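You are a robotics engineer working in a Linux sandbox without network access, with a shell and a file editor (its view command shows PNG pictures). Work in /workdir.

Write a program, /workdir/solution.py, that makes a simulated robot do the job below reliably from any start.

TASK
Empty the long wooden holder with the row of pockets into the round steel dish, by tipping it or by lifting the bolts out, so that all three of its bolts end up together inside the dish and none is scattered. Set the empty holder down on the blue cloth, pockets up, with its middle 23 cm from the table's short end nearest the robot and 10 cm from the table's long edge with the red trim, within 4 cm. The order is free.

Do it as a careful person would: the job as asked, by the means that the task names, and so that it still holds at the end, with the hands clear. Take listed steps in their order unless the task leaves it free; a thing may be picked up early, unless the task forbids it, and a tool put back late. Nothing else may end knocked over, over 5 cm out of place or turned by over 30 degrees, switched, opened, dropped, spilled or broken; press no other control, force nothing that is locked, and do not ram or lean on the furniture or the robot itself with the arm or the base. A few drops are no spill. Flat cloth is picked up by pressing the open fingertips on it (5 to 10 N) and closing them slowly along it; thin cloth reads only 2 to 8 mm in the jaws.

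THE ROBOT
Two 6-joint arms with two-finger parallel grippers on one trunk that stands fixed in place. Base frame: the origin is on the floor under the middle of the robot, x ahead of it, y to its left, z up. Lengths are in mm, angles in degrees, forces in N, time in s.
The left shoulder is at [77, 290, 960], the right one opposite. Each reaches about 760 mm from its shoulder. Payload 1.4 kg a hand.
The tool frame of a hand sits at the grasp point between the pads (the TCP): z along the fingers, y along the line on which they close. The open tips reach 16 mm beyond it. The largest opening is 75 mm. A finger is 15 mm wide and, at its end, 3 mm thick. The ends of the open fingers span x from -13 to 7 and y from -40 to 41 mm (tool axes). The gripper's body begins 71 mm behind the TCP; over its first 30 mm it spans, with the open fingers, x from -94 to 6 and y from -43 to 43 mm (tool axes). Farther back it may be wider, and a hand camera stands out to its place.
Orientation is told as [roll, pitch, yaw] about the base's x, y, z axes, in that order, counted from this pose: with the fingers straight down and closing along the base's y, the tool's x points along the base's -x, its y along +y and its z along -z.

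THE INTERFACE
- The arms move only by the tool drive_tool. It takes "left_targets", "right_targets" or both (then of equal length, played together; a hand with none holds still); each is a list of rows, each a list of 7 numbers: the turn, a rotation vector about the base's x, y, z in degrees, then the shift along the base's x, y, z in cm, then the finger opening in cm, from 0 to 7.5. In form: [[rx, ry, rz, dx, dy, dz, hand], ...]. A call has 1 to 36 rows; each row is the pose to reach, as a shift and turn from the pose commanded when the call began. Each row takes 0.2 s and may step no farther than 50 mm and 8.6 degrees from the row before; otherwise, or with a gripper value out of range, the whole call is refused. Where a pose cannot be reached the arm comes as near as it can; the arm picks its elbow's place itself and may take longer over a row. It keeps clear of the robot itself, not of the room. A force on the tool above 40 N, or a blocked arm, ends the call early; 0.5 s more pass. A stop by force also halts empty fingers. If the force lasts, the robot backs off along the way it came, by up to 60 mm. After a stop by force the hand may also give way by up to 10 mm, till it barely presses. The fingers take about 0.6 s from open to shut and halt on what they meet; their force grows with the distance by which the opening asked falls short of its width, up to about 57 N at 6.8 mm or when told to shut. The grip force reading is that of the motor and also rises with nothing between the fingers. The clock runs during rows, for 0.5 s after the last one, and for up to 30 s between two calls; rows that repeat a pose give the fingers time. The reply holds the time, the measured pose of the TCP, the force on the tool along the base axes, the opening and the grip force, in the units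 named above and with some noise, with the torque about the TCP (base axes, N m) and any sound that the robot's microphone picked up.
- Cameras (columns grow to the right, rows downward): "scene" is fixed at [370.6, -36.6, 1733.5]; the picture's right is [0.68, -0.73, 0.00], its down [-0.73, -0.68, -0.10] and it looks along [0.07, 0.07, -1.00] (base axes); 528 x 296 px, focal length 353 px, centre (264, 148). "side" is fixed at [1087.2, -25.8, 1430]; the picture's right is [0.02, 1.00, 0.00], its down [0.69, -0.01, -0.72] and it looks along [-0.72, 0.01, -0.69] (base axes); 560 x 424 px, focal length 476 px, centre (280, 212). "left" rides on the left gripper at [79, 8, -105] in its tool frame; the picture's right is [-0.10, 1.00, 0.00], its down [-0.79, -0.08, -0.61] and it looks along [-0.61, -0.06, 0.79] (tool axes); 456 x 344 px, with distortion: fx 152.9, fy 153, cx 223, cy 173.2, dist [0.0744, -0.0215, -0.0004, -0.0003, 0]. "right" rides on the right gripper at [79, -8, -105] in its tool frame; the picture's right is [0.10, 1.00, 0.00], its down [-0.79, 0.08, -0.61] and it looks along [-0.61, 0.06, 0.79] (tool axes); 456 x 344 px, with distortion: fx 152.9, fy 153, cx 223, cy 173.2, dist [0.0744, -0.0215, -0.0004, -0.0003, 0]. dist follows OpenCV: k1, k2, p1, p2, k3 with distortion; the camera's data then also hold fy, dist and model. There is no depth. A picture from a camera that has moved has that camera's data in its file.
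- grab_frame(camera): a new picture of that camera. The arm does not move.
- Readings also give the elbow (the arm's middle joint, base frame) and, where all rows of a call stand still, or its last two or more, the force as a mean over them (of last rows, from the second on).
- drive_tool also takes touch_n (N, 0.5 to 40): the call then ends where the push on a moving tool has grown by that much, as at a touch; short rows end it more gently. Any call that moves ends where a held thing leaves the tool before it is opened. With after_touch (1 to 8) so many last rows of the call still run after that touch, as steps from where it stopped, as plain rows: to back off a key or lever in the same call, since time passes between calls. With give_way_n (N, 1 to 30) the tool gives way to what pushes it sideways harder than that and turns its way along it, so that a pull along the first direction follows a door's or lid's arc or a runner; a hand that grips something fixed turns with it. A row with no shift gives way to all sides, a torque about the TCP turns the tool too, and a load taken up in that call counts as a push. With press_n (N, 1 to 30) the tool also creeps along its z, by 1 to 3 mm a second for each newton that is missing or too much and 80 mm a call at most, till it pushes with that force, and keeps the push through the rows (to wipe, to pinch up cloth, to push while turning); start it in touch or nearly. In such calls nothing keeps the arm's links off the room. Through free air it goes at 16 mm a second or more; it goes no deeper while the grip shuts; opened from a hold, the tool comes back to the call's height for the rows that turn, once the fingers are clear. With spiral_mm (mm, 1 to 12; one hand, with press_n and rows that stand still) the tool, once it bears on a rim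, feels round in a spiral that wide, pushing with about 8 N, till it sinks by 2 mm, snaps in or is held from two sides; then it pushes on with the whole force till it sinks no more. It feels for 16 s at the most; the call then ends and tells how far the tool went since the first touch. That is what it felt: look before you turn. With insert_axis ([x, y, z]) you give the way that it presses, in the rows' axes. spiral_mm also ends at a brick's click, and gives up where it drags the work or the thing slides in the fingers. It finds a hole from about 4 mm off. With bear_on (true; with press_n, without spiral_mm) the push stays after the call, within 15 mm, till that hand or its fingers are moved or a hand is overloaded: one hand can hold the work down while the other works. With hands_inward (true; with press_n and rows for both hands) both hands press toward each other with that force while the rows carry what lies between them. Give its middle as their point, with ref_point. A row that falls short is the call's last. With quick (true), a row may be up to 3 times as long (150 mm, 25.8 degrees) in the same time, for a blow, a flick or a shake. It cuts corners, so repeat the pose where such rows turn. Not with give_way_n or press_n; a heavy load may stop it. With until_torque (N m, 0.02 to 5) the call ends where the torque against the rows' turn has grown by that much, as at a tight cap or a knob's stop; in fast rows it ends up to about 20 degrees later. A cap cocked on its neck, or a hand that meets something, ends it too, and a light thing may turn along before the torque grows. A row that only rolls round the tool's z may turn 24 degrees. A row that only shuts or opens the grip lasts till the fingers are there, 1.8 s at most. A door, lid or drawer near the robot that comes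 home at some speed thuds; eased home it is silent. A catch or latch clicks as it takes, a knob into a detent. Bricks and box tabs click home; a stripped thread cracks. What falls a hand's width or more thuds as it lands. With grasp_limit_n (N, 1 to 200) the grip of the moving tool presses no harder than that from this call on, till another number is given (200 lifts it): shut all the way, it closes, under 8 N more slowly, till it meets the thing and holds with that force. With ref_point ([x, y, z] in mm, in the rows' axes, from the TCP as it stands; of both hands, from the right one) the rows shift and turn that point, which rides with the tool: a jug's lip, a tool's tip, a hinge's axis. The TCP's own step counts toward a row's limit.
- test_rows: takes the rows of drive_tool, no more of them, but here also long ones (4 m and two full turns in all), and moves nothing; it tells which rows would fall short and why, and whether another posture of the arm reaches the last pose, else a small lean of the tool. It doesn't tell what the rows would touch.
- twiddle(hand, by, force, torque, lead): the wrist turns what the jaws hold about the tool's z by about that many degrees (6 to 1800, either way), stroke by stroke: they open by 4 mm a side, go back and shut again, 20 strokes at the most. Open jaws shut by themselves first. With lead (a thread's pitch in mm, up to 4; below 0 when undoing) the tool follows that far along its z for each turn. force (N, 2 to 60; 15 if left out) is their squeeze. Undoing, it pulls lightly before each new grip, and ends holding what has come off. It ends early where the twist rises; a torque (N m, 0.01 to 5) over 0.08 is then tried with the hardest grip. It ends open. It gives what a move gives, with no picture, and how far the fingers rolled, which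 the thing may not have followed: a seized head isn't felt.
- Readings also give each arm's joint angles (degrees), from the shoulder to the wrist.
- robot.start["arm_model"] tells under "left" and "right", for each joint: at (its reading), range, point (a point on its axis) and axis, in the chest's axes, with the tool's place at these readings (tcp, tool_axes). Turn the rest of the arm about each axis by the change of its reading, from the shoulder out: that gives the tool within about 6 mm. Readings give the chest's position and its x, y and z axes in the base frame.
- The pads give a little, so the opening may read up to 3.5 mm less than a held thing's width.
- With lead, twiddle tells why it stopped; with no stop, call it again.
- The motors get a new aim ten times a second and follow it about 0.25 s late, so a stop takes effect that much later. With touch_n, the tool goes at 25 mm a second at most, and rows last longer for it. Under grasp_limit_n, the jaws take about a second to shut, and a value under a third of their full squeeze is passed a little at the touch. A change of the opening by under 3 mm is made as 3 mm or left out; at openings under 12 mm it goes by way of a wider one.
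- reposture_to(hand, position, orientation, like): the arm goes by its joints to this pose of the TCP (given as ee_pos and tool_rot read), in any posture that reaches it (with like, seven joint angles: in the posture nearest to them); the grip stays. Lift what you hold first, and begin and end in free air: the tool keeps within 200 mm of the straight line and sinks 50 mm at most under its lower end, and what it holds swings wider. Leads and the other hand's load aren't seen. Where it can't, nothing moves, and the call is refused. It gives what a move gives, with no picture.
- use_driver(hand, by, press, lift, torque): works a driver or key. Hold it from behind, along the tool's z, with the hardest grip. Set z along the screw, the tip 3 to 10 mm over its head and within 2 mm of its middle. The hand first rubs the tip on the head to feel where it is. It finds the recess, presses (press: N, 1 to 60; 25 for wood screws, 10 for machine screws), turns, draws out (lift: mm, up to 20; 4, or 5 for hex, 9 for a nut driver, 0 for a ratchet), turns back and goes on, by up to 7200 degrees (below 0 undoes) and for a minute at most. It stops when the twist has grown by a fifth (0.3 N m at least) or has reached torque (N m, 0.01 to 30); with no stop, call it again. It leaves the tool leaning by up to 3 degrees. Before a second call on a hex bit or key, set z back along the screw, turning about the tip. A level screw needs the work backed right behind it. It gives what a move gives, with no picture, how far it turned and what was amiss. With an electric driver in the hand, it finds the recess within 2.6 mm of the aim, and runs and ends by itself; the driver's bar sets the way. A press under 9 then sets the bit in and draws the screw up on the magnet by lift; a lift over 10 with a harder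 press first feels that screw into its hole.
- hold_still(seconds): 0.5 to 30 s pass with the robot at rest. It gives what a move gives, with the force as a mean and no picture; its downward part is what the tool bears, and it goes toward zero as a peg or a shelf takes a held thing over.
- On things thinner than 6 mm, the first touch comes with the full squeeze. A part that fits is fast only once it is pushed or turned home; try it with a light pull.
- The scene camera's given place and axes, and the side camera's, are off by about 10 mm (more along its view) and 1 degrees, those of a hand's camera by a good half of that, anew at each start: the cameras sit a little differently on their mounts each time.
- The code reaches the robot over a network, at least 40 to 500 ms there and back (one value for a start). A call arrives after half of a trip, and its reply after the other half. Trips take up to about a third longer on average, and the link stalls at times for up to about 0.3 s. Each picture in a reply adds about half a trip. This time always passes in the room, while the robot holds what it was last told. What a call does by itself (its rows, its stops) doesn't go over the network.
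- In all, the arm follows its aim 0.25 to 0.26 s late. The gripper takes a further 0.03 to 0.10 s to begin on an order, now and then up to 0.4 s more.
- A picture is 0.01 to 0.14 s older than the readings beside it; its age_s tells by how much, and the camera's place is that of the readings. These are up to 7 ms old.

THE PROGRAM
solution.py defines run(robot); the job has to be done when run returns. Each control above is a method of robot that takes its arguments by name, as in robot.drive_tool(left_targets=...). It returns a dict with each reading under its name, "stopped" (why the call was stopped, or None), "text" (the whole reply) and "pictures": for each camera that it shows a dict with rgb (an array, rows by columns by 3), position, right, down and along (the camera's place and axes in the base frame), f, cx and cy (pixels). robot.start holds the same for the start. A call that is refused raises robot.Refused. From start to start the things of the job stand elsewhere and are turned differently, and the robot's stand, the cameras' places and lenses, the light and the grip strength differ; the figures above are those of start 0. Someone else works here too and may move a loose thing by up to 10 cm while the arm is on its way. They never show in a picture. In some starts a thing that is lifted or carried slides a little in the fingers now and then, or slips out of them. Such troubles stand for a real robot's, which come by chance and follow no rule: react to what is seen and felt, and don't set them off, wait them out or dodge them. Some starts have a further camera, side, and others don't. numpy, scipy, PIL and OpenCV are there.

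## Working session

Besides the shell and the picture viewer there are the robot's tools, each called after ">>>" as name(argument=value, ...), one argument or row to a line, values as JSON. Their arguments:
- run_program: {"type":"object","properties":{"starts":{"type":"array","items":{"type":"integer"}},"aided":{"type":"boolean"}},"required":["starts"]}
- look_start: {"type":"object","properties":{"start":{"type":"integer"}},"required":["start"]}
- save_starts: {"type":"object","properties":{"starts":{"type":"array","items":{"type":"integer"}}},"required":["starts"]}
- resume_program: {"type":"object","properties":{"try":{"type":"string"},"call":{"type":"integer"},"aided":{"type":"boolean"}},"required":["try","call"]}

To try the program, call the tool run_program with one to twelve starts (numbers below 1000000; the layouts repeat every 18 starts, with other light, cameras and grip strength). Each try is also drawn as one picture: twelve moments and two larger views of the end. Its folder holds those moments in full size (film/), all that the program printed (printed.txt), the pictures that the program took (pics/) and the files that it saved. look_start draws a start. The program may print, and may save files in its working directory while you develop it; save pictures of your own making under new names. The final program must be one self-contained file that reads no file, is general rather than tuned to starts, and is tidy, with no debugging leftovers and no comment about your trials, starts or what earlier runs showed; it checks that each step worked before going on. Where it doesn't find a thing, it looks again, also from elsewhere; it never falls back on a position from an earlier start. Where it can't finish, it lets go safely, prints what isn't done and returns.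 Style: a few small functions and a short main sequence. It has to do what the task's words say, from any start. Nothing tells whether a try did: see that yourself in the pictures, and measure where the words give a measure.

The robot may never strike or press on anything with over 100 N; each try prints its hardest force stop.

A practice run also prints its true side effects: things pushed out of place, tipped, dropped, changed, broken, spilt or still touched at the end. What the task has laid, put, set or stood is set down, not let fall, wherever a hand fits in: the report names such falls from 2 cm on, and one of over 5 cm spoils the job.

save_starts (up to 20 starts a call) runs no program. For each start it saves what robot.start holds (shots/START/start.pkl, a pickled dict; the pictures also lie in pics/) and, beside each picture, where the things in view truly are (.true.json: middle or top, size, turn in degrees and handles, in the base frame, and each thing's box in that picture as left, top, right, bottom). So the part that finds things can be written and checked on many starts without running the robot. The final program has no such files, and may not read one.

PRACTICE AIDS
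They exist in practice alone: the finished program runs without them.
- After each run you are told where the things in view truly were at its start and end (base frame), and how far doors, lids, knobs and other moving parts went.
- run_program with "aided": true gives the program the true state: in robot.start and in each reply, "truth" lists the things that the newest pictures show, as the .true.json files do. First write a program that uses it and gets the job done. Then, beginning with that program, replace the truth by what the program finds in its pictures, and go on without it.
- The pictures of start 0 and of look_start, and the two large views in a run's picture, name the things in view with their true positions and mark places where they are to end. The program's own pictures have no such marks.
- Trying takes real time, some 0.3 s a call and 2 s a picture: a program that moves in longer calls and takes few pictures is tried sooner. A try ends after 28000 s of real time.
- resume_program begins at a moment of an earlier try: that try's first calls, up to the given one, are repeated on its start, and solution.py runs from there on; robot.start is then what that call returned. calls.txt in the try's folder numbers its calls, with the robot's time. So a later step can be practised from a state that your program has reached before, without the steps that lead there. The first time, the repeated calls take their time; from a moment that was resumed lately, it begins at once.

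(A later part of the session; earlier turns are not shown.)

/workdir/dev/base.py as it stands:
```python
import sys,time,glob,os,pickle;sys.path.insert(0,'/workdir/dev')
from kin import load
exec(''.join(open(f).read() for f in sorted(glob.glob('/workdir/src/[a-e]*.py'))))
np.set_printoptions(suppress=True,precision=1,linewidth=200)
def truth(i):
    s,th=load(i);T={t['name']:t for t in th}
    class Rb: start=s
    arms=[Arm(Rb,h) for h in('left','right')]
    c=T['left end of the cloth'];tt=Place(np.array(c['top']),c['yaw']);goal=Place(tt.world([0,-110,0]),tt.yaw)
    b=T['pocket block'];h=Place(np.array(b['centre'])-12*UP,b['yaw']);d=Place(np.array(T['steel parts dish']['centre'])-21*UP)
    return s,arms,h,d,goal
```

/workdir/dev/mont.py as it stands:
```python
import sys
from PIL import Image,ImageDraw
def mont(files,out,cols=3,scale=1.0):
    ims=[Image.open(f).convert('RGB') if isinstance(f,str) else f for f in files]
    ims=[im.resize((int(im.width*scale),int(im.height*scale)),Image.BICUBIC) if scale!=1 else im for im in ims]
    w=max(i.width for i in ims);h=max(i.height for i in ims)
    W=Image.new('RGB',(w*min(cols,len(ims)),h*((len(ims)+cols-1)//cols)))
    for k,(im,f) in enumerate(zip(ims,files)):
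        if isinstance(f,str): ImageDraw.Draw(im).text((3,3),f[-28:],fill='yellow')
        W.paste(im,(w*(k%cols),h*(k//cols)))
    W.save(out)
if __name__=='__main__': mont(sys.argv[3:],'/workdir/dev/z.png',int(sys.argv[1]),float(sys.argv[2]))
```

```bash
cd /workdir && cat src/c_arm.py src/d_plan.py
```

```text
# ---------------------------------------------------------------- moving

def angle_about(axis, a, b):
    """The turn about the axis that brings the direction a nearest to b."""
    dot = lambda u, v: (u * v).sum(-1)
    return np.degrees(np.arctan2(dot(axis, np.cross(a, b)), dot(a, b) - dot(a, axis) * dot(b, axis)))


def apply(matrices, vectors):
    return (matrices @ vectors[..., None])[..., 0]


class Arm:
    """One arm: its kinematics, its moves and its camera. Poses are (TCP, tool axes as columns)."""

    PARKED = np.array([-45.0, 0, 100, 70, 90, 0])
    FRICTION_LAG = np.array([0.12, 0.7, 0.45, 0.35, 0.3, 0.28])

    def __init__(self, robot, side):
        self.robot, self.side, self.reply = robot, side, robot.start
        model = robot.start["arm_model"][side]
        chest, origin = np.array(robot.start["chest axes"]).T, np.array(robot.start["chest position"])
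        self.joints = length(np.array(model["axis"])) > 0.5
        self.home, self.limits = (np.array(model[k])[self.joints] for k in ("at", "range"))
        self.points = np.array(model["point"])[self.joints] @ chest.T + origin
        self.axes = np.array(model["axis"])[self.joints] @ chest.T
        self.axes /= length(self.axes)[:, None]
        self.tcp = chest @ model["tcp"] + origin
        self.tool = Rotation.from_matrix(chest @ np.array(model["tool_axes"]).T).as_matrix()
        self.aim, self.sag, self.opening = self.home, np.zeros(6), OPEN
        self.lean, self.camera_shifts = np.zeros(3), []
        self.adrift = False     # a move ended early, so the pose last commanded is known only roughly

    def pose_at(self, q):
        q = np.asarray(q) - self.home
        p, tool = self.tcp, self.tool
        for k in range(5, -1, -1):
            joint = turn(q[..., k, None] * self.axes[k])
            p, tool = self.points[k] + apply(joint, p - self.points[k]), joint @ tool
        return p, tool

    def solve(self, p, tool):
        """Joint angles that bring the true hand to these poses, and their room to the limits (< 0: none)."""
        base, shoulder, elbow, fore, _, hand = self.points
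        swing, pitch, _, _, side, roll = self.axes
        wrist = hand + roll * ((self.points[4] - hand) @ roll)
        change = np.broadcast_to(turn(-self.lean) @ tool @ self.tool.T, (*np.shape(p), 3))
        target = p + apply(change, wrist - self.tcp)
        q1 = angle_about(swing, wrist - base, target - base)
        back = turn(-q1[..., None] * swing)
        change, target = back @ change, base + apply(back, target - base)
        pointing = apply(change, roll)
        slope = angle_about(pitch, np.cross(pitch, roll), np.cross(pitch, pointing))
        tipped = turn(slope[..., None] * pitch)
        q5 = angle_about(apply(tipped, side), apply(tipped, roll), pointing)
        q6 = angle_about(pointing, apply(tipped, side), apply(change, side))
        span = target + apply(tipped, fore - wrist) - shoulder
        upper, lower = elbow - shoulder, fore - elbow
        cosine = (length(span) ** 2 - upper @ upper - lower @ lower) / (2 * length(upper) * length(lower))
        bend, bend_now = np.degrees(np.arccos(np.clip(cosine, -1, 1))), angle_about(pitch, upper, lower)
        q3 = np.sign(bend_now) * bend - bend_now
        q2 = angle_about(pitch, upper + apply(turn(q3[..., None] * pitch), lower), span)
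        q = self.home + np.stack([q1, q2, q3, slope - q2 - q3, q5, q6], -1)
        q = self.limits.mean(1) + wrap(q - self.limits.mean(1))
        room = np.minimum(q - self.limits[:, 0], self.limits[:, 1] - q).min(-1)
        return q, np.minimum(room, (bend - 8) / 2)

    def reading(self, name):
        return self.reply[f"{self.side}_{name}"]

    @property
    def pose_read(self):
        tool = Rotation.from_euler("xyz", self.reading("tool_rot"), degrees=True).as_matrix() @ DOWN
        return np.array(self.reading("ee_pos")), tool

    @property
    def pose(self):
        p, tool = self.pose_read
        return p, turn(self.lean) @ tool

    @property
    def q(self):
        return np.array(self.reading("joint angles"))[self.joints]

    @property
    def parked(self):
        return abs(self.aim - self.PARKED).max() < 2

    def holds(self, widths):
        return widths[0] < self.reading("width") < widths[1] and self.reading("grip_force") > 8

    def play(self, path):
        """Send these joint angles as rows. Raises Trouble where the robot ends the move early."""
        for k in range(0, len(path), 36):
            (p0, tool0), (p, tool) = self.pose_at(self.aim), self.pose_at(path[k:k + 36])
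            rows = np.c_[turn_vector(tool @ tool0.T), (p - p0) / 10, np.full(len(p), self.opening / 10)]
            try:
                self.reply = self.robot.drive_tool(**{f"{self.side}_targets": rows.round(3).tolist()})
            except self.robot.Refused as why:
                raise Trouble(f"a move was refused: {why}")
            self.aim = path[k:k + 36][-1]
            astray = abs(self.q - self.aim).max() > 20 or length(self.pose_read[0] - p[-1]) > 50
            if self.reply["stopped"] or astray:
                self.aim, self.adrift = self.q, True
                raise Trouble(f"a move ended early ({self.reply['stopped'] or 'short of its aim'})")

    def follow(self, path, speed=30.0, lead=0.0):
        """Go along joint angles, starting and ending gently, at up to `speed` mm a row."""
        path = np.clip(path + lead, self.limits[:, 0] + 0.7, self.limits[:, 1] - 0.7)
        path = np.vstack([self.aim, path])
        p, tool = self.pose_at(path)
        turned = length(turn_vector(tool[1:] @ tool[:-1].transpose(0, 2, 1)))
        effort = np.maximum(length(np.diff(p, axis=0)) / speed, turned / min(7.5, speed / 3.5))
        done = np.r_[0, np.cumsum(np.maximum(effort, abs(np.diff(path, axis=0)).max(1) / 8) + 1e-6)]
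        n = int(done[-1]) + 3
        pace = np.minimum(np.minimum(np.arange(1, n + 1), np.arange(n, 0, -1)) / 3, 1)
        marks = np.r_[np.cumsum(pace) / pace.sum(), 1] * done[-1]
        self.play(np.stack([np.interp(marks, done, joint) for joint in path.T], 1))

    def reach(self, p, tool):
        q, room = self.solve(p, tool)
        if np.min(room) < -2:
            raise Trouble("out of reach")
        return q

    def go(self, p, tool, speed=12.0, within=np.inf, loaded=False):
        """Take the hand straight to a pose, leading the joints by their friction, and settle within so many mm.

        When loaded, the joints keep the extra lead that the last move needed.
        """
        goal, self.sag = self.reach(p, tool), self.sag * loaded
        for last_try in (False, False, True):
            p0, tool0 = self.pose
            part = np.linspace(0, 1, 9)[1:, None]
            path, room = self.solve(p0 + part * (p - p0), turn(part * turn_vector(tool @ tool0.T)) @ tool0)
            path = path if room.min() > 0 else self.q + part * (goal - self.q)
            self.follow(path, speed, self.FRICTION_LAG * np.tanh((goal - self.q) / 0.3) + self.sag)
            if last_try or length((self.pose[0] - p) * [1, 1, 0.7]) < within:
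                return
            self.sag = np.clip(self.sag + 0.7 * (goal - self.q), -2.5, 2.5)

    def lower(self, p, tool):
        """Lower the hand to this pose and on, step by step, till something bears it."""
        self.go(p, tool, speed=4, loaded=True)
        for depth in range(8, 49, 8):
            height = self.pose[0][2]
            self.go(p - depth * UP, tool, speed=4, loaded=True)
            if height - self.pose[0][2] < 3:
                return
        raise Trouble("the hand does not meet the table")

    def rise(self, by, speed=8.0):
        """Raise the hand, drawing it back as well where the arm does not reach straight up."""
        p, tool = self.pose
        ends = p + by * UP - np.outer([0, 10, 20, 35, 50], tool[:, 2])
        self.go(ends[(self.solve(ends, tool)[1] > 0).argmax()], tool, speed)

    def anchor(self):
        """Command the aim anew as an absolute pose."""
        p, tool = self.pose_at(self.aim)
        like = np.array(self.reading("joint angles"))
        like[self.joints] = self.aim
        orientation = Rotation.from_matrix(tool @ DOWN).as_euler("xyz", degrees=True)
        with suppress(self.robot.Refused):
            self.reply = self.robot.reposture_to(hand=self.side, position=p.tolist(),
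                                                 orientation=orientation.tolist(), like=like.tolist())
        self.adrift = False

    def grip(self, opening):
        self.opening = opening
        self.play(np.tile(self.aim, (3, 1)))

    def look(self):
        """A picture from the hand's camera, whose place on the hand is checked against the fingers in it."""
        picture = self.robot.grab_frame(camera=self.side)["pictures"][self.side]
        (tcp, tool), width = self.pose_read, self.reading("width")
        view = View(picture)
        if width > 30 and self.opening > 30 and len(self.camera_shifts) < 7:
            shift = find_camera_shift(view, tcp, tool, width)
            self.camera_shifts += [] if shift is None else [shift]
        if self.camera_shifts:
            view.eye = view.eye + tool @ np.median(self.camera_shifts, 0)
        view.mount(tcp, tool, width, self.lean)
        return view


# ---------------------------------------------------------------- planning

BOLT_OPENING, STRAY_OPENING, RELEASE_OPENING = 40.0, 48.0, 22.0
BOLT_HOLD = 12.0            # the TCP takes a standing bolt this far below its top
HOLDER_HOLD = 21.5          # the TCP takes the holder this far above the cloth
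ENTRY_ROLL = 14.0           # the hand goes over the holder leaning this much, one finger first
CARRY = 20.0                # the holder is carried this high
CLEARANCE = 45.0            # the hand passes this far over things that its own camera has not measured


class Ground:
    """A map of how high things stand on the table, with a margin around them."""

    CELL, XS, YS = 2.5, (0, 1100), (-650, 650)

    def __init__(self, dish=None, bolts=(), holder=None, floor=HOLDER_H + 6, margin=7.0):
        grid = level_grid(Place(np.zeros(3)), 0, self.XS, self.YS, self.CELL)
        self.height = np.full(grid.shape[:2], TABLE_Z + floor)
        if holder:
            inside = abs(holder.local(grid)[..., :2]) < [HOLDER_L / 2 + margin, HOLDER_W / 2 + margin]
            self.height[inside.all(-1)] = holder.at[2] + HOLDER_H
        grid = grid[..., :2]
        if dish:
            r = length(grid - dish.at[:2])
            bowl = dish.at[2] + np.interp(r + margin, [DISH_FLOOR_R, DISH_R], [DISH_FLOOR_H, DISH_H + 1])
            self.height = np.where(r < DISH_R + 2 + margin, bowl, self.height)
        for top in bolts:
            self.height[length(grid - top[:2]) < BOLT_R + 4 + margin] = top[2]

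    def headroom(self, points, p, tool):
        """For each pose, the least height of these tool points over what stands under them."""
        world = (points @ np.swapaxes(tool, -1, -2) + p[..., None, :]).astype(np.float32)
        column = np.clip((world[..., 0] - self.XS[0]) / self.CELL + 0.5, 0, self.height.shape[1] - 1)
        row = np.clip((world[..., 1] - self.YS[0]) / self.CELL + 0.5, 0, self.height.shape[0] - 1)
        return (world[..., 2] - self.height[row.astype(int), column.astype(int)]).min(-1)


@dataclass
class Plan:
    cost: float
    arm: Arm
    p: np.ndarray
    tool: np.ndarray
    side: int = 0


def choices(*ranges):
    return np.array(list(product(*ranges)), float).T


def hand_axes(yaw, lean, roll=0.0):
    """Tool axes: rolled about the fingers, leant forward (the camera's side sinks), then turned to a heading."""
    about = lambda angle, axis: turn(np.multiply.outer(angle, axis))
    return about(yaw, UP) @ about(lean, [0, -1, 0]) @ about(roll, UP) @ DOWN


def strain(arm, *poses):
    """A cost for the least room that the joints have in these poses; infinite where one is out of reach."""
    room = np.min([arm.solve(p, tool)[1] for p, tool in poses], 0)
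    return np.where(room > 2.5, 1.5 * np.maximum(10 - room, 0), np.inf)


def detour(arm, p, tool):
    return 0.15 * abs(arm.solve(p, tool)[0] - arm.q).max(-1)


def cheapest(plans, what):
    plans = [plan for plan in plans if np.isfinite(plan.cost)]
    if not plans:
        raise Trouble(f"{what} is out of reach")
    return min(plans, key=lambda plan: plan.cost)


def before(p, tool, extra=0.0):
    """The pose above and behind a grasp from which the hand looks at it."""
    return p + (25 + extra) * UP - (35 + extra) * tool[..., 2], tool


def bolt_points(ends):
    """Points on the surface of the bolt with these two ends."""
    return (line(*ends, 8)[:, None] + BOLT_R * np.vstack([np.eye(3), -np.eye(3)])).reshape(-1, 3)


def over_dish(p, tool, ends, dish):
    """The point above p at which the hand and the bolt in it are well over the dish's rim."""
    lowest = np.minimum((tool[..., 2, :] @ ends.T).min(-1) - BOLT_R, -TIP)
    return p * [1, 1, 0] + np.multiply.outer(np.maximum(dish.at[2] + DISH_H + CLEARANCE - lowest, p[..., 2] + 30), UP)


def plan_release(arm, ends, dish, ground, stay=False):
    """Where to let go of a bolt (its ends in the tool frame) so that it lands well inside the dish, from low down."""
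    outward = Place(dish.at, heading(dish.at - arm.points[0]))
    yaw, lean, roll, ahead, across = choices((-15, 0, 15), range(25, 76, 5), (-108, -95, -80, -65, 65, 80, 95, 108),
                                             (-24, -12, 0, 12), (-14, 0, 14))
    tool = hand_axes(outward.yaw + yaw, lean, roll)
    centre, half = tool @ ends.mean(0), tool @ (ends[1] - ends[0]) / 2
    half *= np.where(half[:, 2:] > 0, -1, 1)
    flat = half * [1, 1, 0] / np.maximum(length(half[:, :2]), 1e-6)[:, None]
    rest = outward.world(np.c_[ahead, across, np.full(len(ahead), DISH_FLOOR_H + BOLT_R)])
    p = rest + flat * (BOLT_L / 2 - 3) + 4 * UP - half - centre
    ok = np.isfinite(strain(arm, (p + 15 * UP, tool)))
    if not ok.any():
        return Plan(np.inf, arm, p[0], tool[0])
    p, tool, centre, rest, ahead, across = (a[ok] for a in (p, tool, centre, rest, ahead, across))
    p[:, 2] += np.maximum(8 - ground.headroom(hand_points(RELEASE_OPENING), p, tool), 0)
    fall = (p + centre - rest)[:, 2]
    cost = fall + 0.25 * abs(ahead) + 0.15 * abs(across) + np.where(fall < 38, 0, np.inf)
    cost += strain(arm, (p, tool), (over_dish(p, tool, ends, dish), tool)) + stay * detour(arm, p, tool)
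    k = cost.argmin()
    return Plan(cost[k], arm, p[k], tool[k])


def plan_bolt_grasp(arms, ends, dish, ground, stay=False):
    """How to take the standing bolt with these ends (top first), so that the same hand can lay it in the dish."""
    plans, yaw = [], np.arange(0, 360, 10.0)
    for arm, lean in product(arms, (0.0, 10.0, 20.0, 30.0, 38.0, 46.0)):
        tool = hand_axes(yaw, lean)
        p = ends[0] - BOLT_HOLD * UP + 3 * tool[..., 0]
        cost = strain(arm, (p, tool), (p + 35 * UP, tool), before(p, tool)) + 0.3 * lean
        cost += 2 * np.maximum(12 - ground.headroom(hand_points(BOLT_OPENING), p, tool), 0) ** 1.5
        if np.isfinite(cost).any():
            release = plan_release(arm, (ends - p[0]) @ tool[0], dish, ground)
            swing = abs(arm.solve(p, tool)[0] - arm.solve(release.p, release.tool)[0]).max(1)
            cost += release.cost + 0.03 * swing + stay * detour(arm, p, tool)
            plans.append(Plan(cost.min(), arm, p[cost.argmin()], tool[cost.argmin()]))
    return cheapest(plans, "a bolt or the dish")


def plan_stray_grasp(arms, stray, low, high, stay=False):
    """How to take a lying bolt, with the fingertips down on both sides of it. `low` is the fingers' ground."""
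    flip, skew, lean, offset = choices((0, 180), range(-48, 49, 8), range(0, 56, 5), (0, -16, 16))
    tool = hand_axes(stray.yaw + flip + skew, lean)
    p = stray.world(np.outer(offset, [1, 0, 0])) - TIP * tool[..., 2]
    room = np.minimum(low.headroom(hand_points(STRAY_OPENING, slice(2)), p, tool),
                      high.headroom(hand_points(STRAY_OPENING, slice(2, None)), p, tool))
    awkward = 0.4 * lean + 0.02 * skew ** 2 + 0.5 * abs(offset) + np.where(room > -5, 3 * np.maximum(4 - room, 0), np.inf)
    plans = []
    for arm in arms:
        cost = awkward + strain(arm, (p - 15 * UP, tool), (p + 40 * UP, tool), before(p, tool, 20))
        cost += stay * detour(arm, p, tool)
        plans.append(Plan(cost.min(), arm, p[cost.argmin()], tool[cost.argmin()]))
    return cheapest(plans, "the loose bolt")


def entry_poses(p, tool, side):
    """In the holder's frame: the hand's way from above the holder to the grasp (p, tool).

    The holder is almost as wide as the jaws open. So the hand leans to one side, the lower finger
    goes down beside the holder and up to its side, and only then the other finger swings down.
    """
    side = np.asarray(side, float)[..., None]
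    leaning = turn(-side * ENTRY_ROLL * [1, 0, 0]) @ tool
    finger = side * np.sign(tool[..., 1, 1:2]) * [0, OPEN / 2 + 0.5, 0] + [0, 0, TIP]
    tip = (p + apply(tool, finger)) * [1, 0, 0]

    def tip_at(gap, height, axes):
        return tip + side * [0, HOLDER_W / 2 + gap, 0] + height * UP - apply(axes, finger), axes

    return [tip_at(8, HOLDER_H + 16, leaning), tip_at(8, HOLDER_H - 12, leaning),
            tip_at(-2.5, HOLDER_H - 12, leaning), tip_at(-2, HOLDER_HOLD - TIP * -tool[..., 2, 2:], tool)]


def in_world(place, p, tool):
    return place.world(p), place.axes @ tool


def plan_holder_grasp(arms, holder, goal, dish, bolts, stay=False):
    """How to take the holder across its width, in its own frame, so that the same hand can set it at the goal."""
    flip, lean, roll, offset, side = choices((0, 180), range(-30, 41, 5), (-8, 0, 8),
                                             (0, -12, 12, -25, 25, -45, 45, -75, 75, -105, 105, -135, 135), (-1, 1))
    upright = hand_axes(flip, lean)
    tool = turn(np.outer(roll, [1, 0, 0])) @ upright
    p = np.outer(offset, [1, 0, 0]) + (HOLDER_HOLD + abs(roll) / 2)[:, None] * UP
    way = [in_world(holder, *pose) for pose in [before(p, tool), *entry_poses(p, tool, side)]]
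    carried = [in_world(place, p + height * UP, upright) for place in (holder, goal) for height in (0, CARRY)]
    fingers, rest, plans = hand_points(OPEN, slice(2)), hand_points(OPEN, slice(2, None)), []
    low, high = Ground(dish, floor=-10, margin=4), Ground(dish, bolts)
    for arm in arms:
        cost = strain(arm, *way, *carried) + 0.25 * abs(lean) + 0.5 * abs(offset) + 2 * abs(roll)
        cost += stay * detour(arm, *way[0]) + np.where(side * roll > 0, np.inf, 0)
        ok = np.isfinite(cost)
        for at, axes in [*way[2:], carried[2]] if ok.any() else []:
            room = np.minimum(low.headroom(fingers, at[ok], axes[ok]), high.headroom(rest, at[ok], axes[ok]))
            cost[ok] += 3 * np.maximum(4 - room, 0)
        k = cost.argmin()
        plans.append(Plan(cost[k], arm, p[k], tool[k], side[k]))
    return cheapest(plans, "the holder")


def travel(arm, goal, ground, load=np.zeros((0, 3))):
    """Swing the joints to these angles, raising the shoulder on the way as far as needed to pass over things."""
    points, start = np.vstack([hand_points(arm.opening), load]), arm.aim
    part = np.linspace(0, 1, 41)[:, None]
    hump = np.minimum(np.minimum(part, 1 - part) / 0.15, 1) * [0, -1, 0, 0, 0, 0]
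    part = ramp(part, 0.08, 0.92)
    level = arm.pose_at(start + part * (goal - start))[0][:, :2]
    for rise in range(0, 40, 2):
        path = start + part * (goal - start) + rise * hump
        room = ground.headroom(points, *arm.pose_at(path))
        needed = np.minimum(*(room[end] - 5 + 0.6 * length(level - level[end]) for end in (0, -1)))
        if (room > np.minimum(needed, CLEARANCE - 5)).all():
            return arm.follow(path[1:], 40, arm.FRICTION_LAG * np.tanh(path[-1] - path[-5]) * part[1:])
    raise Trouble("there is no free way for the arm")
```

```bash
cd /workdir && cat src/e_job.py; cat dev/z_dev.py; cat dev/build.sh
```

```text
# ---------------------------------------------------------------- the job

BOLT_WIDTHS, HOLDER_WIDTHS = (3.0, 15.0), (63.0, 73.0)      # what the opening reads with these in the fingers
NEAR_ENOUGH = 16.0                                          # the holder counts as at its goal within this
TRY_DOUBT = 0.08                                            # each try at a pocket takes this off its sign of a bolt
STRAY_TRIES, ROUNDS = 4, 24
MEASURES = {"holder": measure_holder, "dish": measure_dish, "stray": measure_stray}


@dataclass
class Held:
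    """A bolt in the fingers: its ends in the tool frame, and the pocket that it came from."""
    arm: Arm
    ends: np.ndarray
    pocket: float = None


class Job:
    """What is known of the things on the table, in the frame in which the hands find them."""

    def __init__(self, robot):
        self.robot, self.arms = robot, [Arm(robot, side) for side in ("left", "right")]
        self.cameras = [camera for camera in ("scene", "side") if camera in robot.start["pictures"]]
        self.holder = self.dish = self.stray = self.held = None
        self.camera, self.seen = None, {}   # the last overview's camera and the places found in it
        self.first, self.last = {}, {}      # each fixed camera's first and latest view
        self.offsets = {}                   # by how much the hands find a thing elsewhere than a camera does
        self.full, self.emptied, self.tried = [], [], []
        self.delivered, self.slipped, self.stray_tries = 0, False, 0

    def bolt(self, pocket):
        return self.holder.world([[pocket, 0, BOLT_TOP], [pocket, 0, BOLT_TOP - BOLT_L]])

    def bolt_tops(self, but=None):
        """The tops of all bolts that may still stand in the holder."""
        if self.delivered == BOLTS:
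            return []
        return [self.bolt(x)[0] for x in POCKETS if x not in (but, self.held.pocket if self.held else None, *self.emptied)]

    def ground(self, but=None):
        return Ground(self.dish, self.bolt_tops(but)) if self.holder else Ground(floor=100)

    def travel(self, arm, q):
        travel(arm, q, self.ground(), *[bolt_points(self.held.ends)] if self.held else [])

    def park(self):
        for arm in self.arms:
            if not arm.parked:
                self.travel(arm, arm.PARKED)
            if arm.adrift:
                arm.anchor()

    def grab(self, camera):
        return View(self.robot.grab_frame(camera=camera)["pictures"][camera])

    def overviews(self):
        """Pictures of the table: from the fixed cameras with the arms out of the way, then from each hand."""
        self.park()
        self.first = self.first or {camera: self.grab(camera) for camera in self.cameras}
        for camera in self.cameras[:1] + self.cameras:
            yield camera, self.grab(camera)
        for arm in self.arms:
            self.travel(arm, arm.home)
            view = arm.look()
            self.park()
            yield arm.side, view

    def survey(self):
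        """Find the goal, the holder, the dish and the bolts in one picture."""
        for camera, view in self.overviews():
            with suppress(Trouble):
                self.seen, self.camera = find_things(view, self.holder), camera
                self.holder, self.dish = self.as_hands_find("holder"), self.as_hands_find("dish")
                return self.count_bolts(view)
        raise Trouble("the table's corner, the holder and the dish are not all in sight")

    def count_bolts(self, view):
        """Tell where the bolts are that are not yet in the dish: lying loose, or in which pockets."""
        strays = []
        if self.camera in self.first and self.stray_tries < STRAY_TRIES:
            strays = find_strays(view, self.first[self.camera], self.seen)
        if self.slipped and not strays and self.camera in self.last:
            self.delivered += dish_changed(view, self.last[self.camera], self.seen["dish"])
        self.slipped, self.last[self.camera] = False, view
        self.seen["stray"] = strays[0] if strays else None
        self.stray = self.as_hands_find("stray") if strays else None
        signs = bolt_signs(view, self.seen["holder"]) - TRY_DOUBT * np.array([self.tried.count(x) for x in POCKETS])
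        signs[np.isin(POCKETS, self.emptied)] = -np.inf
        likely = [POCKETS[k] for k in np.argsort(-signs) if signs[k] > 0.4 * max(signs.max(), 0) - 0.01]
        self.full = likely[:max(BOLTS - self.delivered - bool(self.held) - len(strays), 0)]

    def as_hands_find(self, name):
        offsets = self.offsets.get((self.camera, name)) or self.offsets.get((self.camera, "holder")) or [np.zeros(3)]
        return Place(self.seen[name].at + np.median(offsets[-3:], 0) * [1, 1, 0], self.seen[name].yaw)

    def measure(self, arm, name, within=np.inf):
        """Find a thing with this hand's camera. Returns how far it is from its believed place; None if not within."""
        believed = getattr(self, name)
        try:
            place, lean = MEASURES[name](arm.look(), self.seen["table"], believed)
        except Trouble:
            return None
        moved = max(length(place.at - believed.at), 2 * abs(place.yaw - believed.yaw) * (name == "holder"))
        if moved > within:
            return None
        setattr(self, name, place)
        arm.lean = lean
        if name != "stray" and length(place.at - self.seen[name].at) < 45:
            self.offsets.setdefault((self.camera, name), []).append(place.at - self.seen[name].at)
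        return moved

    def home_in(self, name, plan_for, look_from):
        """Bring a hand over a thing, and follow it till the hand's camera finds it where it is expected."""
        plan, extra = plan_for(self.arms, False), 0
        for _ in range(6):
            self.travel(plan.arm, plan.arm.reach(*look_from(plan, extra)))
            moved = self.measure(plan.arm, name)
            if moved is None:
                extra = (extra + 30) % 90
                continue
            last, plan = plan, plan_for([plan.arm], True)
            if moved < 12 and length(turn_vector(plan.tool @ last.tool.T)) < 16:
                return plan
        raise Trouble(f"the hand's camera does not find the {name}")

    def approach(self, name, plan_for, look_from, descend):
        """Home in on a thing, go down to it and check from there that it has stayed; else rise and look again."""
        doubted = None
        for _ in range(3):
            plan = self.home_in(name, plan_for, look_from)
            place = getattr(self, name)
            descend(plan)
            if self.measure(plan.arm, name, within=15) is not None or doubted and length(place.at - doubted.at) < 12:
                return plan, getattr(self, name).at - place.at
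            doubted = place
            plan.arm.rise(45)
        raise Trouble(f"the {name} does not stay in its place")


def lift_bolt(job, arm, ends, pocket=None):
    """Close the fingers on the bolt with these ends and lift it."""
    arm.grip(0)
    if not arm.holds(BOLT_WIDTHS):
        job.cameras.reverse()
        raise Trouble("no bolt came between the fingers")
    p, tool = arm.pose
    job.held = Held(arm, (ends - p) @ tool * [1, 0, 1], pocket)
    arm.rise(38, speed=6)


def take_standing_bolt(job):
    """Lift the outermost bolt out of its pocket."""
    pocket = max(job.full, key=abs)

    def plan_for(arms, stay):
        return plan_bolt_grasp(arms, job.bolt(pocket), job.dish, job.ground(but=pocket), stay)

    def descend(plan):
        plan.arm.opening = BOLT_OPENING
        plan.arm.go(plan.p + 35 * UP, plan.tool)
        plan.arm.go(plan.p, plan.tool)

    job.tried.append(pocket)
    plan, correction = job.approach("holder", plan_for, lambda plan, extra: before(plan.p, plan.tool, extra), descend)
    plan.arm.go(plan.p + correction, plan.tool, within=3)
    lift_bolt(job, plan.arm, job.bolt(pocket), pocket)


def take_stray_bolt(job):
    """Pick up a bolt that has fallen on the cloth or on the holder."""
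    def plan_for(arms, stay):
        on_holder = job.seen["stray"].at[2] > TABLE_Z + HOLDER_H / 2
        low = Ground(job.dish, job.bolt_tops(), None if on_holder else job.holder, floor=-50, margin=3)
        return plan_stray_grasp(arms, job.stray, low, job.ground(), stay)

    job.stray_tries += 1
    plan = job.home_in("stray", plan_for, lambda plan, extra: before(plan.p, plan.tool, 20 + extra))
    arm = plan.arm
    arm.opening = STRAY_OPENING
    arm.go(plan.p + 40 * UP, plan.tool)
    arm.go(plan.p + 22 * UP, plan.tool, within=4)
    arm.lower(plan.p + 8 * UP, plan.tool)
    p, tool = arm.pose
    lying = Place(job.stray.at + (p + TIP * tool[:, 2] - job.stray.at) * UP, heading(tool[:, 0]))
    lift_bolt(job, arm, lying.world([[-BOLT_L / 2, 0, BOLT_R], [BOLT_L / 2, 0, BOLT_R]]))
    job.stray_tries = 0


def let_go(job, plan):
    """Open the fingers a little, so that the bolt lies down, and draw the hand back."""
    arm = plan.arm
    arm.grip(RELEASE_OPENING)
    job.held = None
    arm.go(plan.p + 12 * UP - 12 * plan.tool[:, 2], plan.tool, speed=6)
    arm.go(plan.p + 65 * UP, plan.tool)
    arm.opening = OPEN


def lay_in_dish(job):
    """Lower the held bolt into the dish and let go of it there."""
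    held = job.held

    def plan_for(_, stay):
        return cheapest([plan_release(held.arm, held.ends, job.dish, job.ground(), stay)], "the dish")

    def above(plan, extra=0):
        return over_dish(plan.p, plan.tool, held.ends, job.dish) + extra * (UP - plan.tool[:, 2]), plan.tool

    def descend(plan):
        held.arm.go(above(plan)[0] - 15 * UP, plan.tool)
        held.arm.go(plan.p, plan.tool, speed=8)

    plan, _ = job.approach("dish", plan_for, above, descend)
    if not held.arm.holds(BOLT_WIDTHS):
        raise Trouble("the bolt has slipped out of the fingers")
    job.delivered += 1
    job.emptied.append(held.pocket)
    let_go(job, plan)


def goal_for(job):
    """The holder's goal, at the height at which the hand finds the table and with the least turn."""
    goal = job.as_hands_find("goal")
    return Place(goal.at + (job.holder.at[2] - TABLE_Z) * UP, job.holder.yaw + wrap(goal.yaw - job.holder.yaw, 180))


def take_holder(job):
    """Close a hand across the holder's width. Returns that arm."""
    def plan_for(arms, stay):
        return plan_holder_grasp(arms, job.holder, goal_for(job), job.dish, job.bolt_tops(), stay)

    def look_from(plan, extra):
        return in_world(job.holder, *before(plan.p, plan.tool, extra))

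    def descend(plan):
        plan.arm.go(*in_world(job.holder, *entry_poses(plan.p, plan.tool, plan.side)[0]))

    plan, _ = job.approach("holder", plan_for, look_from, descend)
    for pose in entry_poses(plan.p, plan.tool, plan.side)[1:]:
        plan.arm.go(*in_world(job.holder, *pose), speed=6, within=3)
    plan.arm.grip(HOLDER_W - 11)
    if not plan.arm.holds(HOLDER_WIDTHS):
        raise Trouble("the holder did not come between the fingers")
    return plan.arm


def move_holder(job):
    """Carry the holder low over the cloth and set it down at the goal."""
    arm, goal = take_holder(job), goal_for(job)
    p, tool = job.holder.local(arm.pose[0]) * [1, 0, 1], job.holder.axes.T @ arm.pose[1]
    for place, speed in ((job.holder, 5), (goal, 10)):
        arm.go(*in_world(place, p + CARRY * UP, tool), speed, within=6, loaded=place is goal)
        if not arm.holds(HOLDER_WIDTHS):
            raise Trouble("the holder has slipped out of the fingers")
    arm.lower(*in_world(goal, p, tool))
    arm.grip(OPEN)
    arm.rise(50)
    job.tried, job.stray_tries = [], 0


def recover(job):
    """After a trouble: set the holder down if it is held, keep a bolt that is still held, and raise the hands."""
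    if job.held and not job.held.arm.holds(BOLT_WIDTHS):
        job.held, job.slipped = None, True
    for arm in [arm for arm in job.arms if not arm.parked]:
        with suppress(Trouble):
            if arm.holds(HOLDER_WIDTHS):
                arm.lower(*arm.pose)
        with suppress(Trouble):
            if not job.held:
                arm.grip(OPEN if arm.opening > STRAY_OPENING else BOLT_OPENING)
            arm.rise(np.clip(TABLE_Z + 130 - arm.pose[0][2], 5, 100))
        arm.opening = arm.opening if job.held else OPEN


def give_up_bolt(job):
    """Lay a bolt that could not be brought to the dish on the free cloth at the goal."""
    spot, held = Place(job.as_hands_find("goal").at - DISH_FLOOR_H * UP), job.held
    plan = cheapest([plan_release(held.arm, held.ends, spot, Ground(holder=job.holder, floor=0))], "the cloth")
    job.travel(held.arm, held.arm.reach(plan.p + 90 * UP, plan.tool))
    held.arm.go(plan.p, plan.tool, speed=8)
    let_go(job, plan)


def holder_is_placed(job):
    return bool(job.seen) and length(job.seen["holder"].at - job.seen["goal"].at) < NEAR_ENOUGH


def next_step(job):
    """Look over the table and do what is next. Returns False when there is nothing more to do."""
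    job.survey()
    if job.held:
        lay_in_dish(job)
    elif job.stray or job.full:
        (take_stray_bolt if job.stray else take_standing_bolt)(job)
        lay_in_dish(job)
    elif not holder_is_placed(job):
        move_holder(job)
    else:
        return False
    return True


def finish(job):
    """Leave the hands empty and clear of the things, and say what is not done."""
    with suppress(Trouble):
        if job.held:
            give_up_bolt(job)
        job.park()
    if job.delivered < BOLTS or job.stray:
        print(f"Not done: {max(BOLTS - job.delivered, 1)} of the bolts not known to be in the dish.")
    if not holder_is_placed(job):
        print("Not done: the holder is not known to stand at its place.")


def run(robot):
    job = Job(robot)
    for _ in range(ROUNDS):
        try:
            if not next_step(job):
                break
        except Trouble as trouble:
            print(f"Trying again: {trouble}.")
            recover(job)
    finish(job)


# ================= development logging (not part of the final program)
import pickle as _pk, time as _tm, traceback as _tb
np.set_printoptions(suppress=True, precision=1, linewidth=220)
_f = open("log.txt", "w"); _LOG = []; _T = {}; _now = [0.0]
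def _log(*a): print(f"{_now[0]:6.1f}", *a, file=_f, flush=True)
class _Robot:
    def __init__(s, r):
        s.r, s.start, s.Refused, s.n = r, r.start, r.Refused, 0
        s.note(r.start)
    def note(s, rep):
        for t in rep.get("truth") or []: _T[t["name"]] = t
    def __getattr__(s, name):
        def call(**k):
            rep = _hook(s, name, k); s.n += 1; s.note(rep)
            _now[0] = rep.get("t", _now[0])
            if name == "grab_frame":
                _LOG.append(dict(n=s.n, cam=k["camera"], pic=rep["pictures"][k["camera"]], truth=rep.get("truth"), reply={a.side: {x: y for x, y in a.reply.items() if x not in ("pictures", "arm_model", "truth")} for a in _job[0].arms}))
            else:
                h = "left" if "left_targets" in k or k.get("hand") == "left" else "right"
                snd = [l for l in rep["text"].split("\n") if "sound" in l.lower() or "heard" in l.lower()]
                _log(f"   #{s.n} {h[0]} n={len(k.get(h+'_targets', []))}", np.array(rep[h + "_ee_pos"]), "w", rep[h + "_width"], rep[h + "_grip_force"], "F", np.array(rep[h + "_contact_force"]), rep["stopped"] or "", *snd)
                if rep["stopped"]: _log(rep["text"])
            return rep
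        return call
_job = []
import os as _os, json as _js
_start = _os.getcwd().split("start")[-1].split("/")[0]
_drops = _js.load(open("/workdir/dev/drops.json")).get(_start, []) if _os.path.exists("/workdir/dev/drops.json") else []
_carry = {"held": None, "n": 0, "k": -1}
def _hook(s, name, k):
    """drops: [which carry, which call of it, share of the rows]"""
    job = _job[0] if _job else None
    if name == "drive_tool" and job and job.held:
        if _carry["held"] is not job.held: _carry.update(held=job.held, n=0, k=_carry["k"] + 1)
        _carry["n"] += 1
        for which, call, share in _drops:
            if which == _carry["k"] and call == _carry["n"]:
                key = job.held.arm.side + "_targets"; rows = k[key][:max(1, int(len(k[key]) * share))]
                s.r.drive_tool(**{key: rows + [rows[-1][:6] + [2.5]] * 4})
                rep = dict(s.r.drive_tool(**{key: [[0] * 7] * 4})); rep["stopped"] = "DEV drop"
                return rep
    return getattr(s.r, name)(**k)
def _wrap(owner, name, show):
    f = owner[name] if isinstance(owner, dict) else getattr(owner, name)
    def g(*a, **k):
        t0 = _tm.process_time()
        try: r = f(*a, **k)
        except Trouble as e:
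            _log(name, "TROUBLE", e); raise
        s = show(r, *a, **k)
        if s is not None: _log(name, s, f"({_tm.process_time()-t0:.1f}s)")
        return r
    if isinstance(owner, dict): owner[name] = g
    else: setattr(owner, name, g)
def _err(pl, name):
    t = _T.get({"holder": "pocket block", "dish": "steel parts dish"}.get(name))
    return "" if t is None else f" err {pl.at - np.array(t['centre']) + [0, 0, t['size'][2] / 2]}" + (f" {wrap(pl.yaw - t['yaw'], 180):.1f}" if name == "holder" else "")
_wrap(Job, "__init__", lambda r, j, *a: _job.append(j))
_wrap(Job, "survey", lambda r, j: f"{j.camera} holder {j.seen['holder'].at[:2]} {j.seen['holder'].yaw:.1f} dish {j.seen['dish'].at[:2]} goal {j.seen['goal'].at[:2]} {j.seen['goal'].yaw:.1f} full {[int(p) for p in j.full]} stray {j.stray} delivered {j.delivered}")
_wrap(Job, "measure", lambda r, j, arm, name, **k: f"{name} moved {r and round(r, 1)} at {getattr(j, name).at} {getattr(j, name).yaw:.1f} lean {arm.lean} shift {np.median(arm.camera_shifts, 0) if arm.camera_shifts else None}" + _err(getattr(j, name), name))
_wrap(Arm, "go", lambda r, arm, p, tool, *a, **k: f"to {p} miss {arm.pose[0] - p} {turn_vector(arm.pose[1] @ tool.T)}")
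for _n in ("plan_bolt_grasp", "plan_holder_grasp", "plan_stray_grasp"):
    _wrap(globals(), _n, lambda r, *a, **k: f"{r.arm.side} cost {r.cost:.1f} p {r.p} z {r.tool[:, 2] * 57.3} y {heading(r.tool[:, 1]):.0f} side {r.side}")
for _n in ("find_table", "find_holder", "find_dish"):
    _wrap(globals(), _n, lambda r, *a, **k: None)
_wrap(globals(), "bolt_signs", lambda r, *a: f"{r * 100}")
_wrap(globals(), "travel", lambda r, arm, q, *a: f"miss {arm.pose_read[0] - arm.pose_at(q)[0]}" if not arm.parked else None)
_wrap(globals(), "lay_in_dish", lambda r, *a: "ok")
_wrap(Arm, "anchor", lambda r, arm: f"q - aim {arm.q - arm.aim}")
_PLAY = []
_wrap(Arm, "play", lambda r, arm, path: _PLAY.append((arm.side, path, arm.q, arm.opening)))
_run = run
def run(robot):
    try: _run(_Robot(robot))
    except Exception: _log(_tb.format_exc()); print(_tb.format_exc()[-400:])
    finally: _pk.dump(_LOG, open("log.pkl", "wb")); _pk.dump(_PLAY, open("play.pkl", "wb"))
#!/bin/bash
cd /workdir
cat src/*.py > solution.py
[ "$1" = final ] || cat dev/z_dev.py >> solution.py
python3 -m pyflakes solution.py 2>/dev/null; python3 -m py_compile solution.py && wc -l solution.py
```

```bash
cd /workdir && cat dev/t_stray.py; cat dev/res.py; cat dev/rep.py | head -60; ls runs | tail -30 | tr '\n' ' '
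```

```text
exec(open('/workdir/dev/rep.py').read())
import re
ims=[]
def loose_of(e):
    T={t['name']:t for t in e['truth']}
    return [t for t in e['truth'] if 'bolt' in t['name'] and t['centre'][2]<820 and t['centre'][2]!=804 and t['centre'][2] not in(779,784,785,786,783)]
for r in sorted(sum([glob.glob(f'/workdir/runs/{a}_start*') for a in sys.argv[2:]],[])):
    LL=pickle.load(open(r+'/log.pkl','rb'))
    if sys.argv[1]=='hand':
        log=open(r+'/log.txt').read();ms=re.findall(r'measure \w+ moved .*? lean \[(.*?)\] shift \[(.*?)\](?: err \[(.*?)\])?',log)
        H=[e for e in LL if e['cam'] in('left','right')]
        for e,m in zip(H,ms):
            lean,shift=(np.array(x.split(),float) for x in m[:2]);off=np.array(m[2].split(),float) if m[2] else np.zeros(3)
            v=view_of(e,shift,lean)
            if pose_of(e)[2]<50: continue
            for t in loose_of(e):
                st=t['tilt']<45;c=np.array(t['centre'])+off
                b=Stray(c-UP*(32.5 if st else 5)+[7,-7,6],0,st)
                try:
                    t0=time.time();s,_=measure_stray(v,None,b);print(r[-12:],e['n'],'S' if st else 'L','S' if s.standing else 'L',s.ends.mean(0)-c,round(wrap(s.yaw-t['yaw'],180)),f'{time.time()-t0:.1f}s')
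                    ims.append(overlay(v,pts=v.project(line(*s.ends,12)),sc=1))
                except Trouble as x: print(r[-12:],x);ims.append(overlay(v,pts=v.project(b.ends),sc=1))
        continue
    for cam in('scene','side'):
        L=[e for e in LL if e['cam']==cam]
        if len(L)<2: continue
        first=View(L[0]['pic']);last=first;out=[];h0=None
        for e in L[1:]:
            v=View(e['pic'])
            try: seen=find_things(v,None)
            except Trouble as t: out.append(str(t));continue
            if h0 is not None and length(h0.at-seen['holder'].at)>6: first=v;out.append('moved')
            h0=seen['holder'];st=find_stray(v,first,seen)
            T={t['name']:t for t in e['truth']};off=(seen['holder'].at-T['pocket block']['centre'])*[1,1,0]
            loose=loose_of(e);s='D' if dish_changed(v,last,seen['dish']) else '-';last=v
            if loose and st is not None:
                t=min(loose,key=lambda t:length(st.ends.mean(0)-off-t['centre']))
                s+=f" [{'S' if st.standing else 'L'} true tilt {t['tilt']} err {st.ends.mean(0)-off-t['centre']}]"
            elif loose: s+=' MISSED'
            elif st: s+=' FALSE'
            out.append(s)
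        print(r.split('/')[-1],cam,*out)
if ims: mont(ims[:12],'/workdir/dev/z.png',4,1)
"""summary of a run from the logs"""
exec(open('/workdir/dev/rep.py').read())
for r in sorted(glob.glob(f'/workdir/runs/{sys.argv[1]}_start*'),key=lambda r:int(r.split('start')[1])):
    L=pickle.load(open(r+'/log.pkl','rb'));T={};txt=open(r+'/log.txt').read().split('\n')
    sc=[e for e in L if e['cam']in('scene','side') and e['truth']]
    moves=[]
    for e in L:
        for t in e['truth'] or []:
            if t['name'] in('pocket block','steel parts dish') and t['name'] in T:
                d=length(np.array(t['centre'])-T[t['name']]['centre'])
                if d>4: moves.append(f"{t['name'][:5]}@{e['n']}:{d:.0f}")
            T[t['name']]=t
    out=''
    if 'left end of the cloth' in T:
        c=T['left end of the cloth'];g=Place(Place(np.array(c['top']),c['yaw']).world([0,-110,0]),c['yaw']);out=g.local(np.array(T['pocket block']['centre']))[:2]
    print(r.split('/')[-1],out,moves,'None:',[l.split()[2] for l in txt if 'moved None' in l],'t',txt[-2].split()[0],[l[7:70] for l in txt if 'TROUBLE' in l or 'sound' in l.lower()][:4])
"""offline replay of logged pictures"""
exec(open('/workdir/dev/base.py').read())
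from mont import mont,Image,ImageDraw
def logof(run): return pickle.load(open(f'/workdir/runs/{run}/log.pkl','rb'))
def pose_of(e):
    r=e['reply'][e['cam']];h=e['cam']
    return np.array(r[h+'_ee_pos']),Rotation.from_euler('xyz',r[h+'_tool_rot'],degrees=True).as_matrix()@DOWN,r[h+'_width']
def view_of(e,shift=None,lean=(0,0,0)):
    v=View(e['pic'])
    if e['cam'] in('left','right'):
        p,t,w=pose_of(e)
        if shift is not None: v.eye=v.eye+t@np.array(shift)
        v.mount(p,t,w,lean)
    return v
def overlay(v,edges=(),pl=None,lean=None,sc=2,pts=None):
    im=Image.fromarray(v.picture['rgb']).resize((v.rgb.shape[1]*sc,v.rgb.shape[0]*sc),Image.BICUBIC);d=ImageDraw.Draw(im)
    P=[v.project(pl.world(e[0]),lean) for e in edges]+([pts] if pts is not None else [])
    for q in P:
        for x,y in q:
            if np.isfinite(x): x=(x+.5)*sc;y=(y+.5)*sc;d.rectangle((x-.6,y-.6,x+.6,y+.6),fill='lime')
    c,_=cv2.findContours((v.free<.5).astype(np.uint8),cv2.RETR_LIST,cv2.CHAIN_APPROX_SIMPLE)
    for k in c:
        if len(k)>2:d.line([tuple((p[0]+.5)*sc) for p in k],fill='cyan')
    return im
009_start0 009_start1 009_start11 009_start13 009_start2 009_start5 009_start6 009_start9 010_start1 010_start13 010_start40 010_start43 010_start44 010_start46 011_start0 011_start13 011_start16 011_start6 012_start47 012_start48 012_start49 012_start50 012_start51 012_start52 012_start53 012_start54 012_start55 012_start56 012_start57 012_start58 
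```

```bash
cd /workdir && for d in runs/012_start4{7,8,9} runs/012_start50; do grep -E "measure|bolt_signs" $d/log.txt | cut -c1-150 | awk '!(NR>26)' | sed -e 's/shift.*\] err/err/' | head -14; echo; done
```

```text
   6.8 bolt_signs [29.7 28.6 26.9  3.3  1.7  3.4] (0.0s)
  14.9 measure holder moved 21.8 at [537.  -14.1 754.5] -64.0 lean [ 1.6 -0.3  0.4] err [-5.  -4.1 -5.5] -1.0 (0.6s)
  18.0 measure holder moved 1.7 at [536.4 -12.6 754.3] -63.9 lean [1.5 0.2 0.2] err [-5.6 -2.6 -5.7] -0.9 (0.6s)
  23.0 measure holder moved 1.4 at [537.2 -13.7 754.6] -63.9 lean [1.2 0.5 0.2] err [-4.8 -3.7 -5.4] -0.9 (0.6s)
  36.1 measure dish moved 26.5 at [669.8 104.7 763.2] -0.0 lean [-0.   1.8  0.2] err [-2.2 -1.3  3.2] (0.2s)
  38.0 measure dish moved 1.7 at [669.5 106.1 764. ] 0.0 lean [0.  1.8 0.2] err [-2.5  0.1  4. ] (0.2s)
  42.7 measure dish moved 1.5 at [670.  106.8 762.8] -0.0 lean [0.2 1.9 0.2] err [-2.   0.8  2.8] (0.2s)
  53.4 bolt_signs [ 4.2 28.2 26.3  3.3  2.1  2.4] (0.0s)
  61.0 measure holder moved 5.1 at [535.2 -13.3 755.2] -63.8 lean [1.3 0.3 0.7] err [-5.8 -4.3 -4.8] -0.8 (0.6s)
  65.8 measure holder moved 3.1 at [538.1 -12.3 756. ] -63.7 lean [1.3 0.1 0.4] err [-2.9 -3.3 -4. ] -0.7 (0.6s)
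  75.9 measure dish moved 8.0 at [674.  107.2 763.9] -0.0 lean [0.5 0.4 0.4] err [2.  1.2 3.9] (0.2s)
  80.8 measure dish moved 3.0 at [673.8 104.6 762.4] -0.0 lean [0.6 0.6 0.4] err [ 1.8 -1.4  2.4] (0.2s)
  92.2 bolt_signs [ 3.6  2.7 27.2  3.9  1.9  2.1] (0.0s)
  98.0 measure holder moved 5.9 at [542.2 -12.6 757.4] -63.9 lean [ 1.4 -0.1  1.2] err [ 1.2 -3.6 -2.6] -0.9 (0.6s)

   6.6 bolt_signs [18.6 20.1 18.7  2.2  3.5  3.7] (0.0s)
  14.9 measure holder moved 28.3 at [494.5   2.9 754.9] -38.4 lean [-2.2 -0.3 -0.6] err [-4.5 -2.1 -5.1] 0.6 (0.6s)
  17.9 measure holder moved 0.6 at [494.8   3.4 755.1] -38.4 lean [-2.6 -0.4 -0.6] err [-4.2 -1.6 -4.9] 0.6 (0.6s)
  23.2 measure holder moved 2.7 at [495.9   4.7 757.1] -38.4 lean [-2.4 -0.1 -0.7] err [-3.1 -0.3 -2.9] 0.6 (0.6s)
  33.4 measure dish moved 27.2 at [656.3  79.5 756.9] -0.0 lean [-0.  -0.8 -0.7] err [ 1.3  2.5 -3.1] (0.2s)
  35.3 measure dish moved 2.4 at [656.8  77.1 757.1] 0.0 lean [ 0.5 -1.3 -0.7] err [ 1.8  0.1 -2.9] (0.2s)
  40.2 measure dish moved 0.7 at [656.6  77.7 756.8] 0.0 lean [ 0.8 -1.9 -0.7] err [ 1.6  0.7 -3.2] (0.2s)
  51.8 bolt_signs [ 1.5 19.2 18.1  2.   3.8  4. ] (0.0s)
  60.0 measure holder moved 4.9 at [494.3   6.7 756. ] -38.7 lean [-0.6 -0.6 -1.1] err [-3.7  1.7 -4. ] 0.3 (0.6s)
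  65.1 measure holder moved 2.4 at [495.7   5.2 757.1] -38.7 lean [-2.1 -0.6 -1. ] err [-2.3  0.2 -2.9] 0.3 (0.6s)
  75.5 measure dish moved 2.9 at [657.8  79.2 758. ] -0.0 lean [-0.1 -1.4 -1. ] err [ 2.8  2.2 -2. ] (0.2s)
  80.2 measure dish moved 1.2 at [657.8  79.8 756.9] -0.0 lean [ 0.6 -1.9 -1. ] err [ 2.8  2.8 -3.1] (0.2s)
  91.9 bolt_signs [ 1.2  1.6 18.9  2.1  3.4  3.6] (0.0s)
  99.8 measure holder moved 3.7 at [498.    5.5 757.8] -38.8 lean [-1.  -1.7 -1. ] err [-0.  -0.5 -2.2] 0.2 (0.6s)

   7.2 bolt_signs [15.7 17.3 15.9  2.   1.5  2.6] (0.0s)
  14.7 measure holder moved 17.9 at [ 635.2 -113.3  754.9] -45.3 lean [-0.9 -1.   1.3] err [ 3.2 -4.3 -5.1] -0.3 (0.6s)
  17.8 measure holder moved 2.3 at [ 636.8 -111.9  755.7] -45.3 lean [-0.8 -0.8  1.1] err [ 4.8 -2.9 -4.3] -0.3 (0.6s)
  23.4 measure holder moved 3.8 at [ 634.8 -115.1  756. ] -45.3 lean [-1.1 -0.7  1.3] err [ 2.8 -6.1 -4. ] -0.3 (0.5s)
  34.7 measure dish moved 13.4 at [730.  -13.5 761. ] -0.0 lean [-1.2 -0.2  1.3] err [6.  3.5 1. ] (0.2s)
  37.1 measure dish moved 1.8 at [729.  -14.9 761.5] -0.0 lean [-1.1 -0.1  1.3] err [5.  2.1 1.5] (0.2s)
  42.6 measure dish moved 3.7 at [729.9 -17.5 759. ] -0.0 lean [-1.1 -0.2  1.3] err [ 5.9 -0.5 -1. ] (0.2s)
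  56.2 bolt_signs [ 1.6 17.9 17.2  1.7  2.3  2.2] (0.0s)
  62.3 measure holder moved 10.4 at [ 640.3 -108.4  752.4] -44.6 lean [ 2.9 -5.7 -0.4] err [ 8.3  0.6 -7.6] 0.4 (0.6s)
  68.0 measure holder moved 3.6 at [ 637.4 -108.   750.5] -44.7 lean [ 2.2 -4.5 -0.2] err [ 5.4  1.  -9.5] 0.3 (0.6s)
  81.0 measure dish moved 13.9 at [734.2 -19.6 747.6] 0.0 lean [ 1.  -3.5 -0.2] err [ 10.2  -2.6 -12.4] (0.2s)
  83.8 measure dish moved 1.9 at [733.1 -20.8 746.6] 0.0 lean [ 0.8 -3.  -0.2] err [  9.1  -3.8 -13.4] (0.2s)
  89.5 measure dish moved 1.5 at [732.6 -19.5 747.1] 0.0 lean [ 1.2 -3.6 -0.2] err [  8.6  -2.5 -12.9] (0.2s)
 102.8 bolt_signs [ 1.2  0.8 16.   0.9  2.4  2.7] (0.0s)

   7.1 bolt_signs [34.2 32.1 40.   2.8  4.7  6.8] (0.0s)
  16.6 measure holder moved 5.8 at [501.9  16.6 755.5] -44.1 lean [-0.6 -0.2 -1.5] err [-4.1 -0.4 -4.5] 0.9 (0.5s)
  22.6 measure holder moved 2.6 at [502.5  19.  756.3] -44.0 lean [-0.6  0.3 -1.7] err [-3.5  2.  -3.7] 1.0 (0.5s)
  34.6 measure dish moved 9.3 at [702.   58.  763.3] -0.0 lean [ 1.5 -1.4 -1.7] err [1.  5.  3.3] (0.2s)
  40.5 measure dish moved 2.2 at [701.7  59.3 761.6] 0.0 lean [ 2.2 -1.8 -1.7] err [0.7 6.3 1.6] (0.2s)
  53.9 bolt_signs [ 1.5 33.8 39.3  3.3  5.8  6.6] (0.0s)
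  62.3 measure holder moved 4.6 at [500.9  20.3 755.9] -44.5 lean [ 1.5 -0.6 -2.2] err [-5.1  3.3 -4.1] 0.5 (0.6s)
  68.3 measure holder moved 2.9 at [501.2  17.6 756.7] -44.6 lean [-0.5  0.3 -2.1] err [-4.8  0.6 -3.3] 0.4 (0.6s)
  80.3 measure dish moved 6.6 at [701.3  57.8 764.1] -0.0 lean [ 0.9 -1.2 -2.1] err [0.3 4.8 4.1] (0.2s)
  86.2 measure dish moved 2.8 at [702.4  58.9 761.8] -0.0 lean [ 2.1 -1.4 -2.1] err [1.4 5.9 1.8] (0.2s)
  99.8 bolt_signs [ 1.7  2.5 39.7  3.6  5.7  6.8] (0.0s)
 108.3 measure holder moved 4.1 at [503.3  17.4 757.2] -44.7 lean [ 0.7 -1.3 -2.1] err [-2.7  0.4 -2.8] 0.3 (0.6s)
 114.2 measure holder moved 1.0 at [502.4  18.  757.4] -44.7 lean [ 0.3 -0.5 -2.2] err [-3.6  1.  -2.6] 0.3 (0.6s)
 129.6 measure dish moved 5.8 at [702.   55.9 764.9] 0.0 lean [ 2.5 -0.  -2.2] err [1.  2.9 4.9] (0.2s)
```

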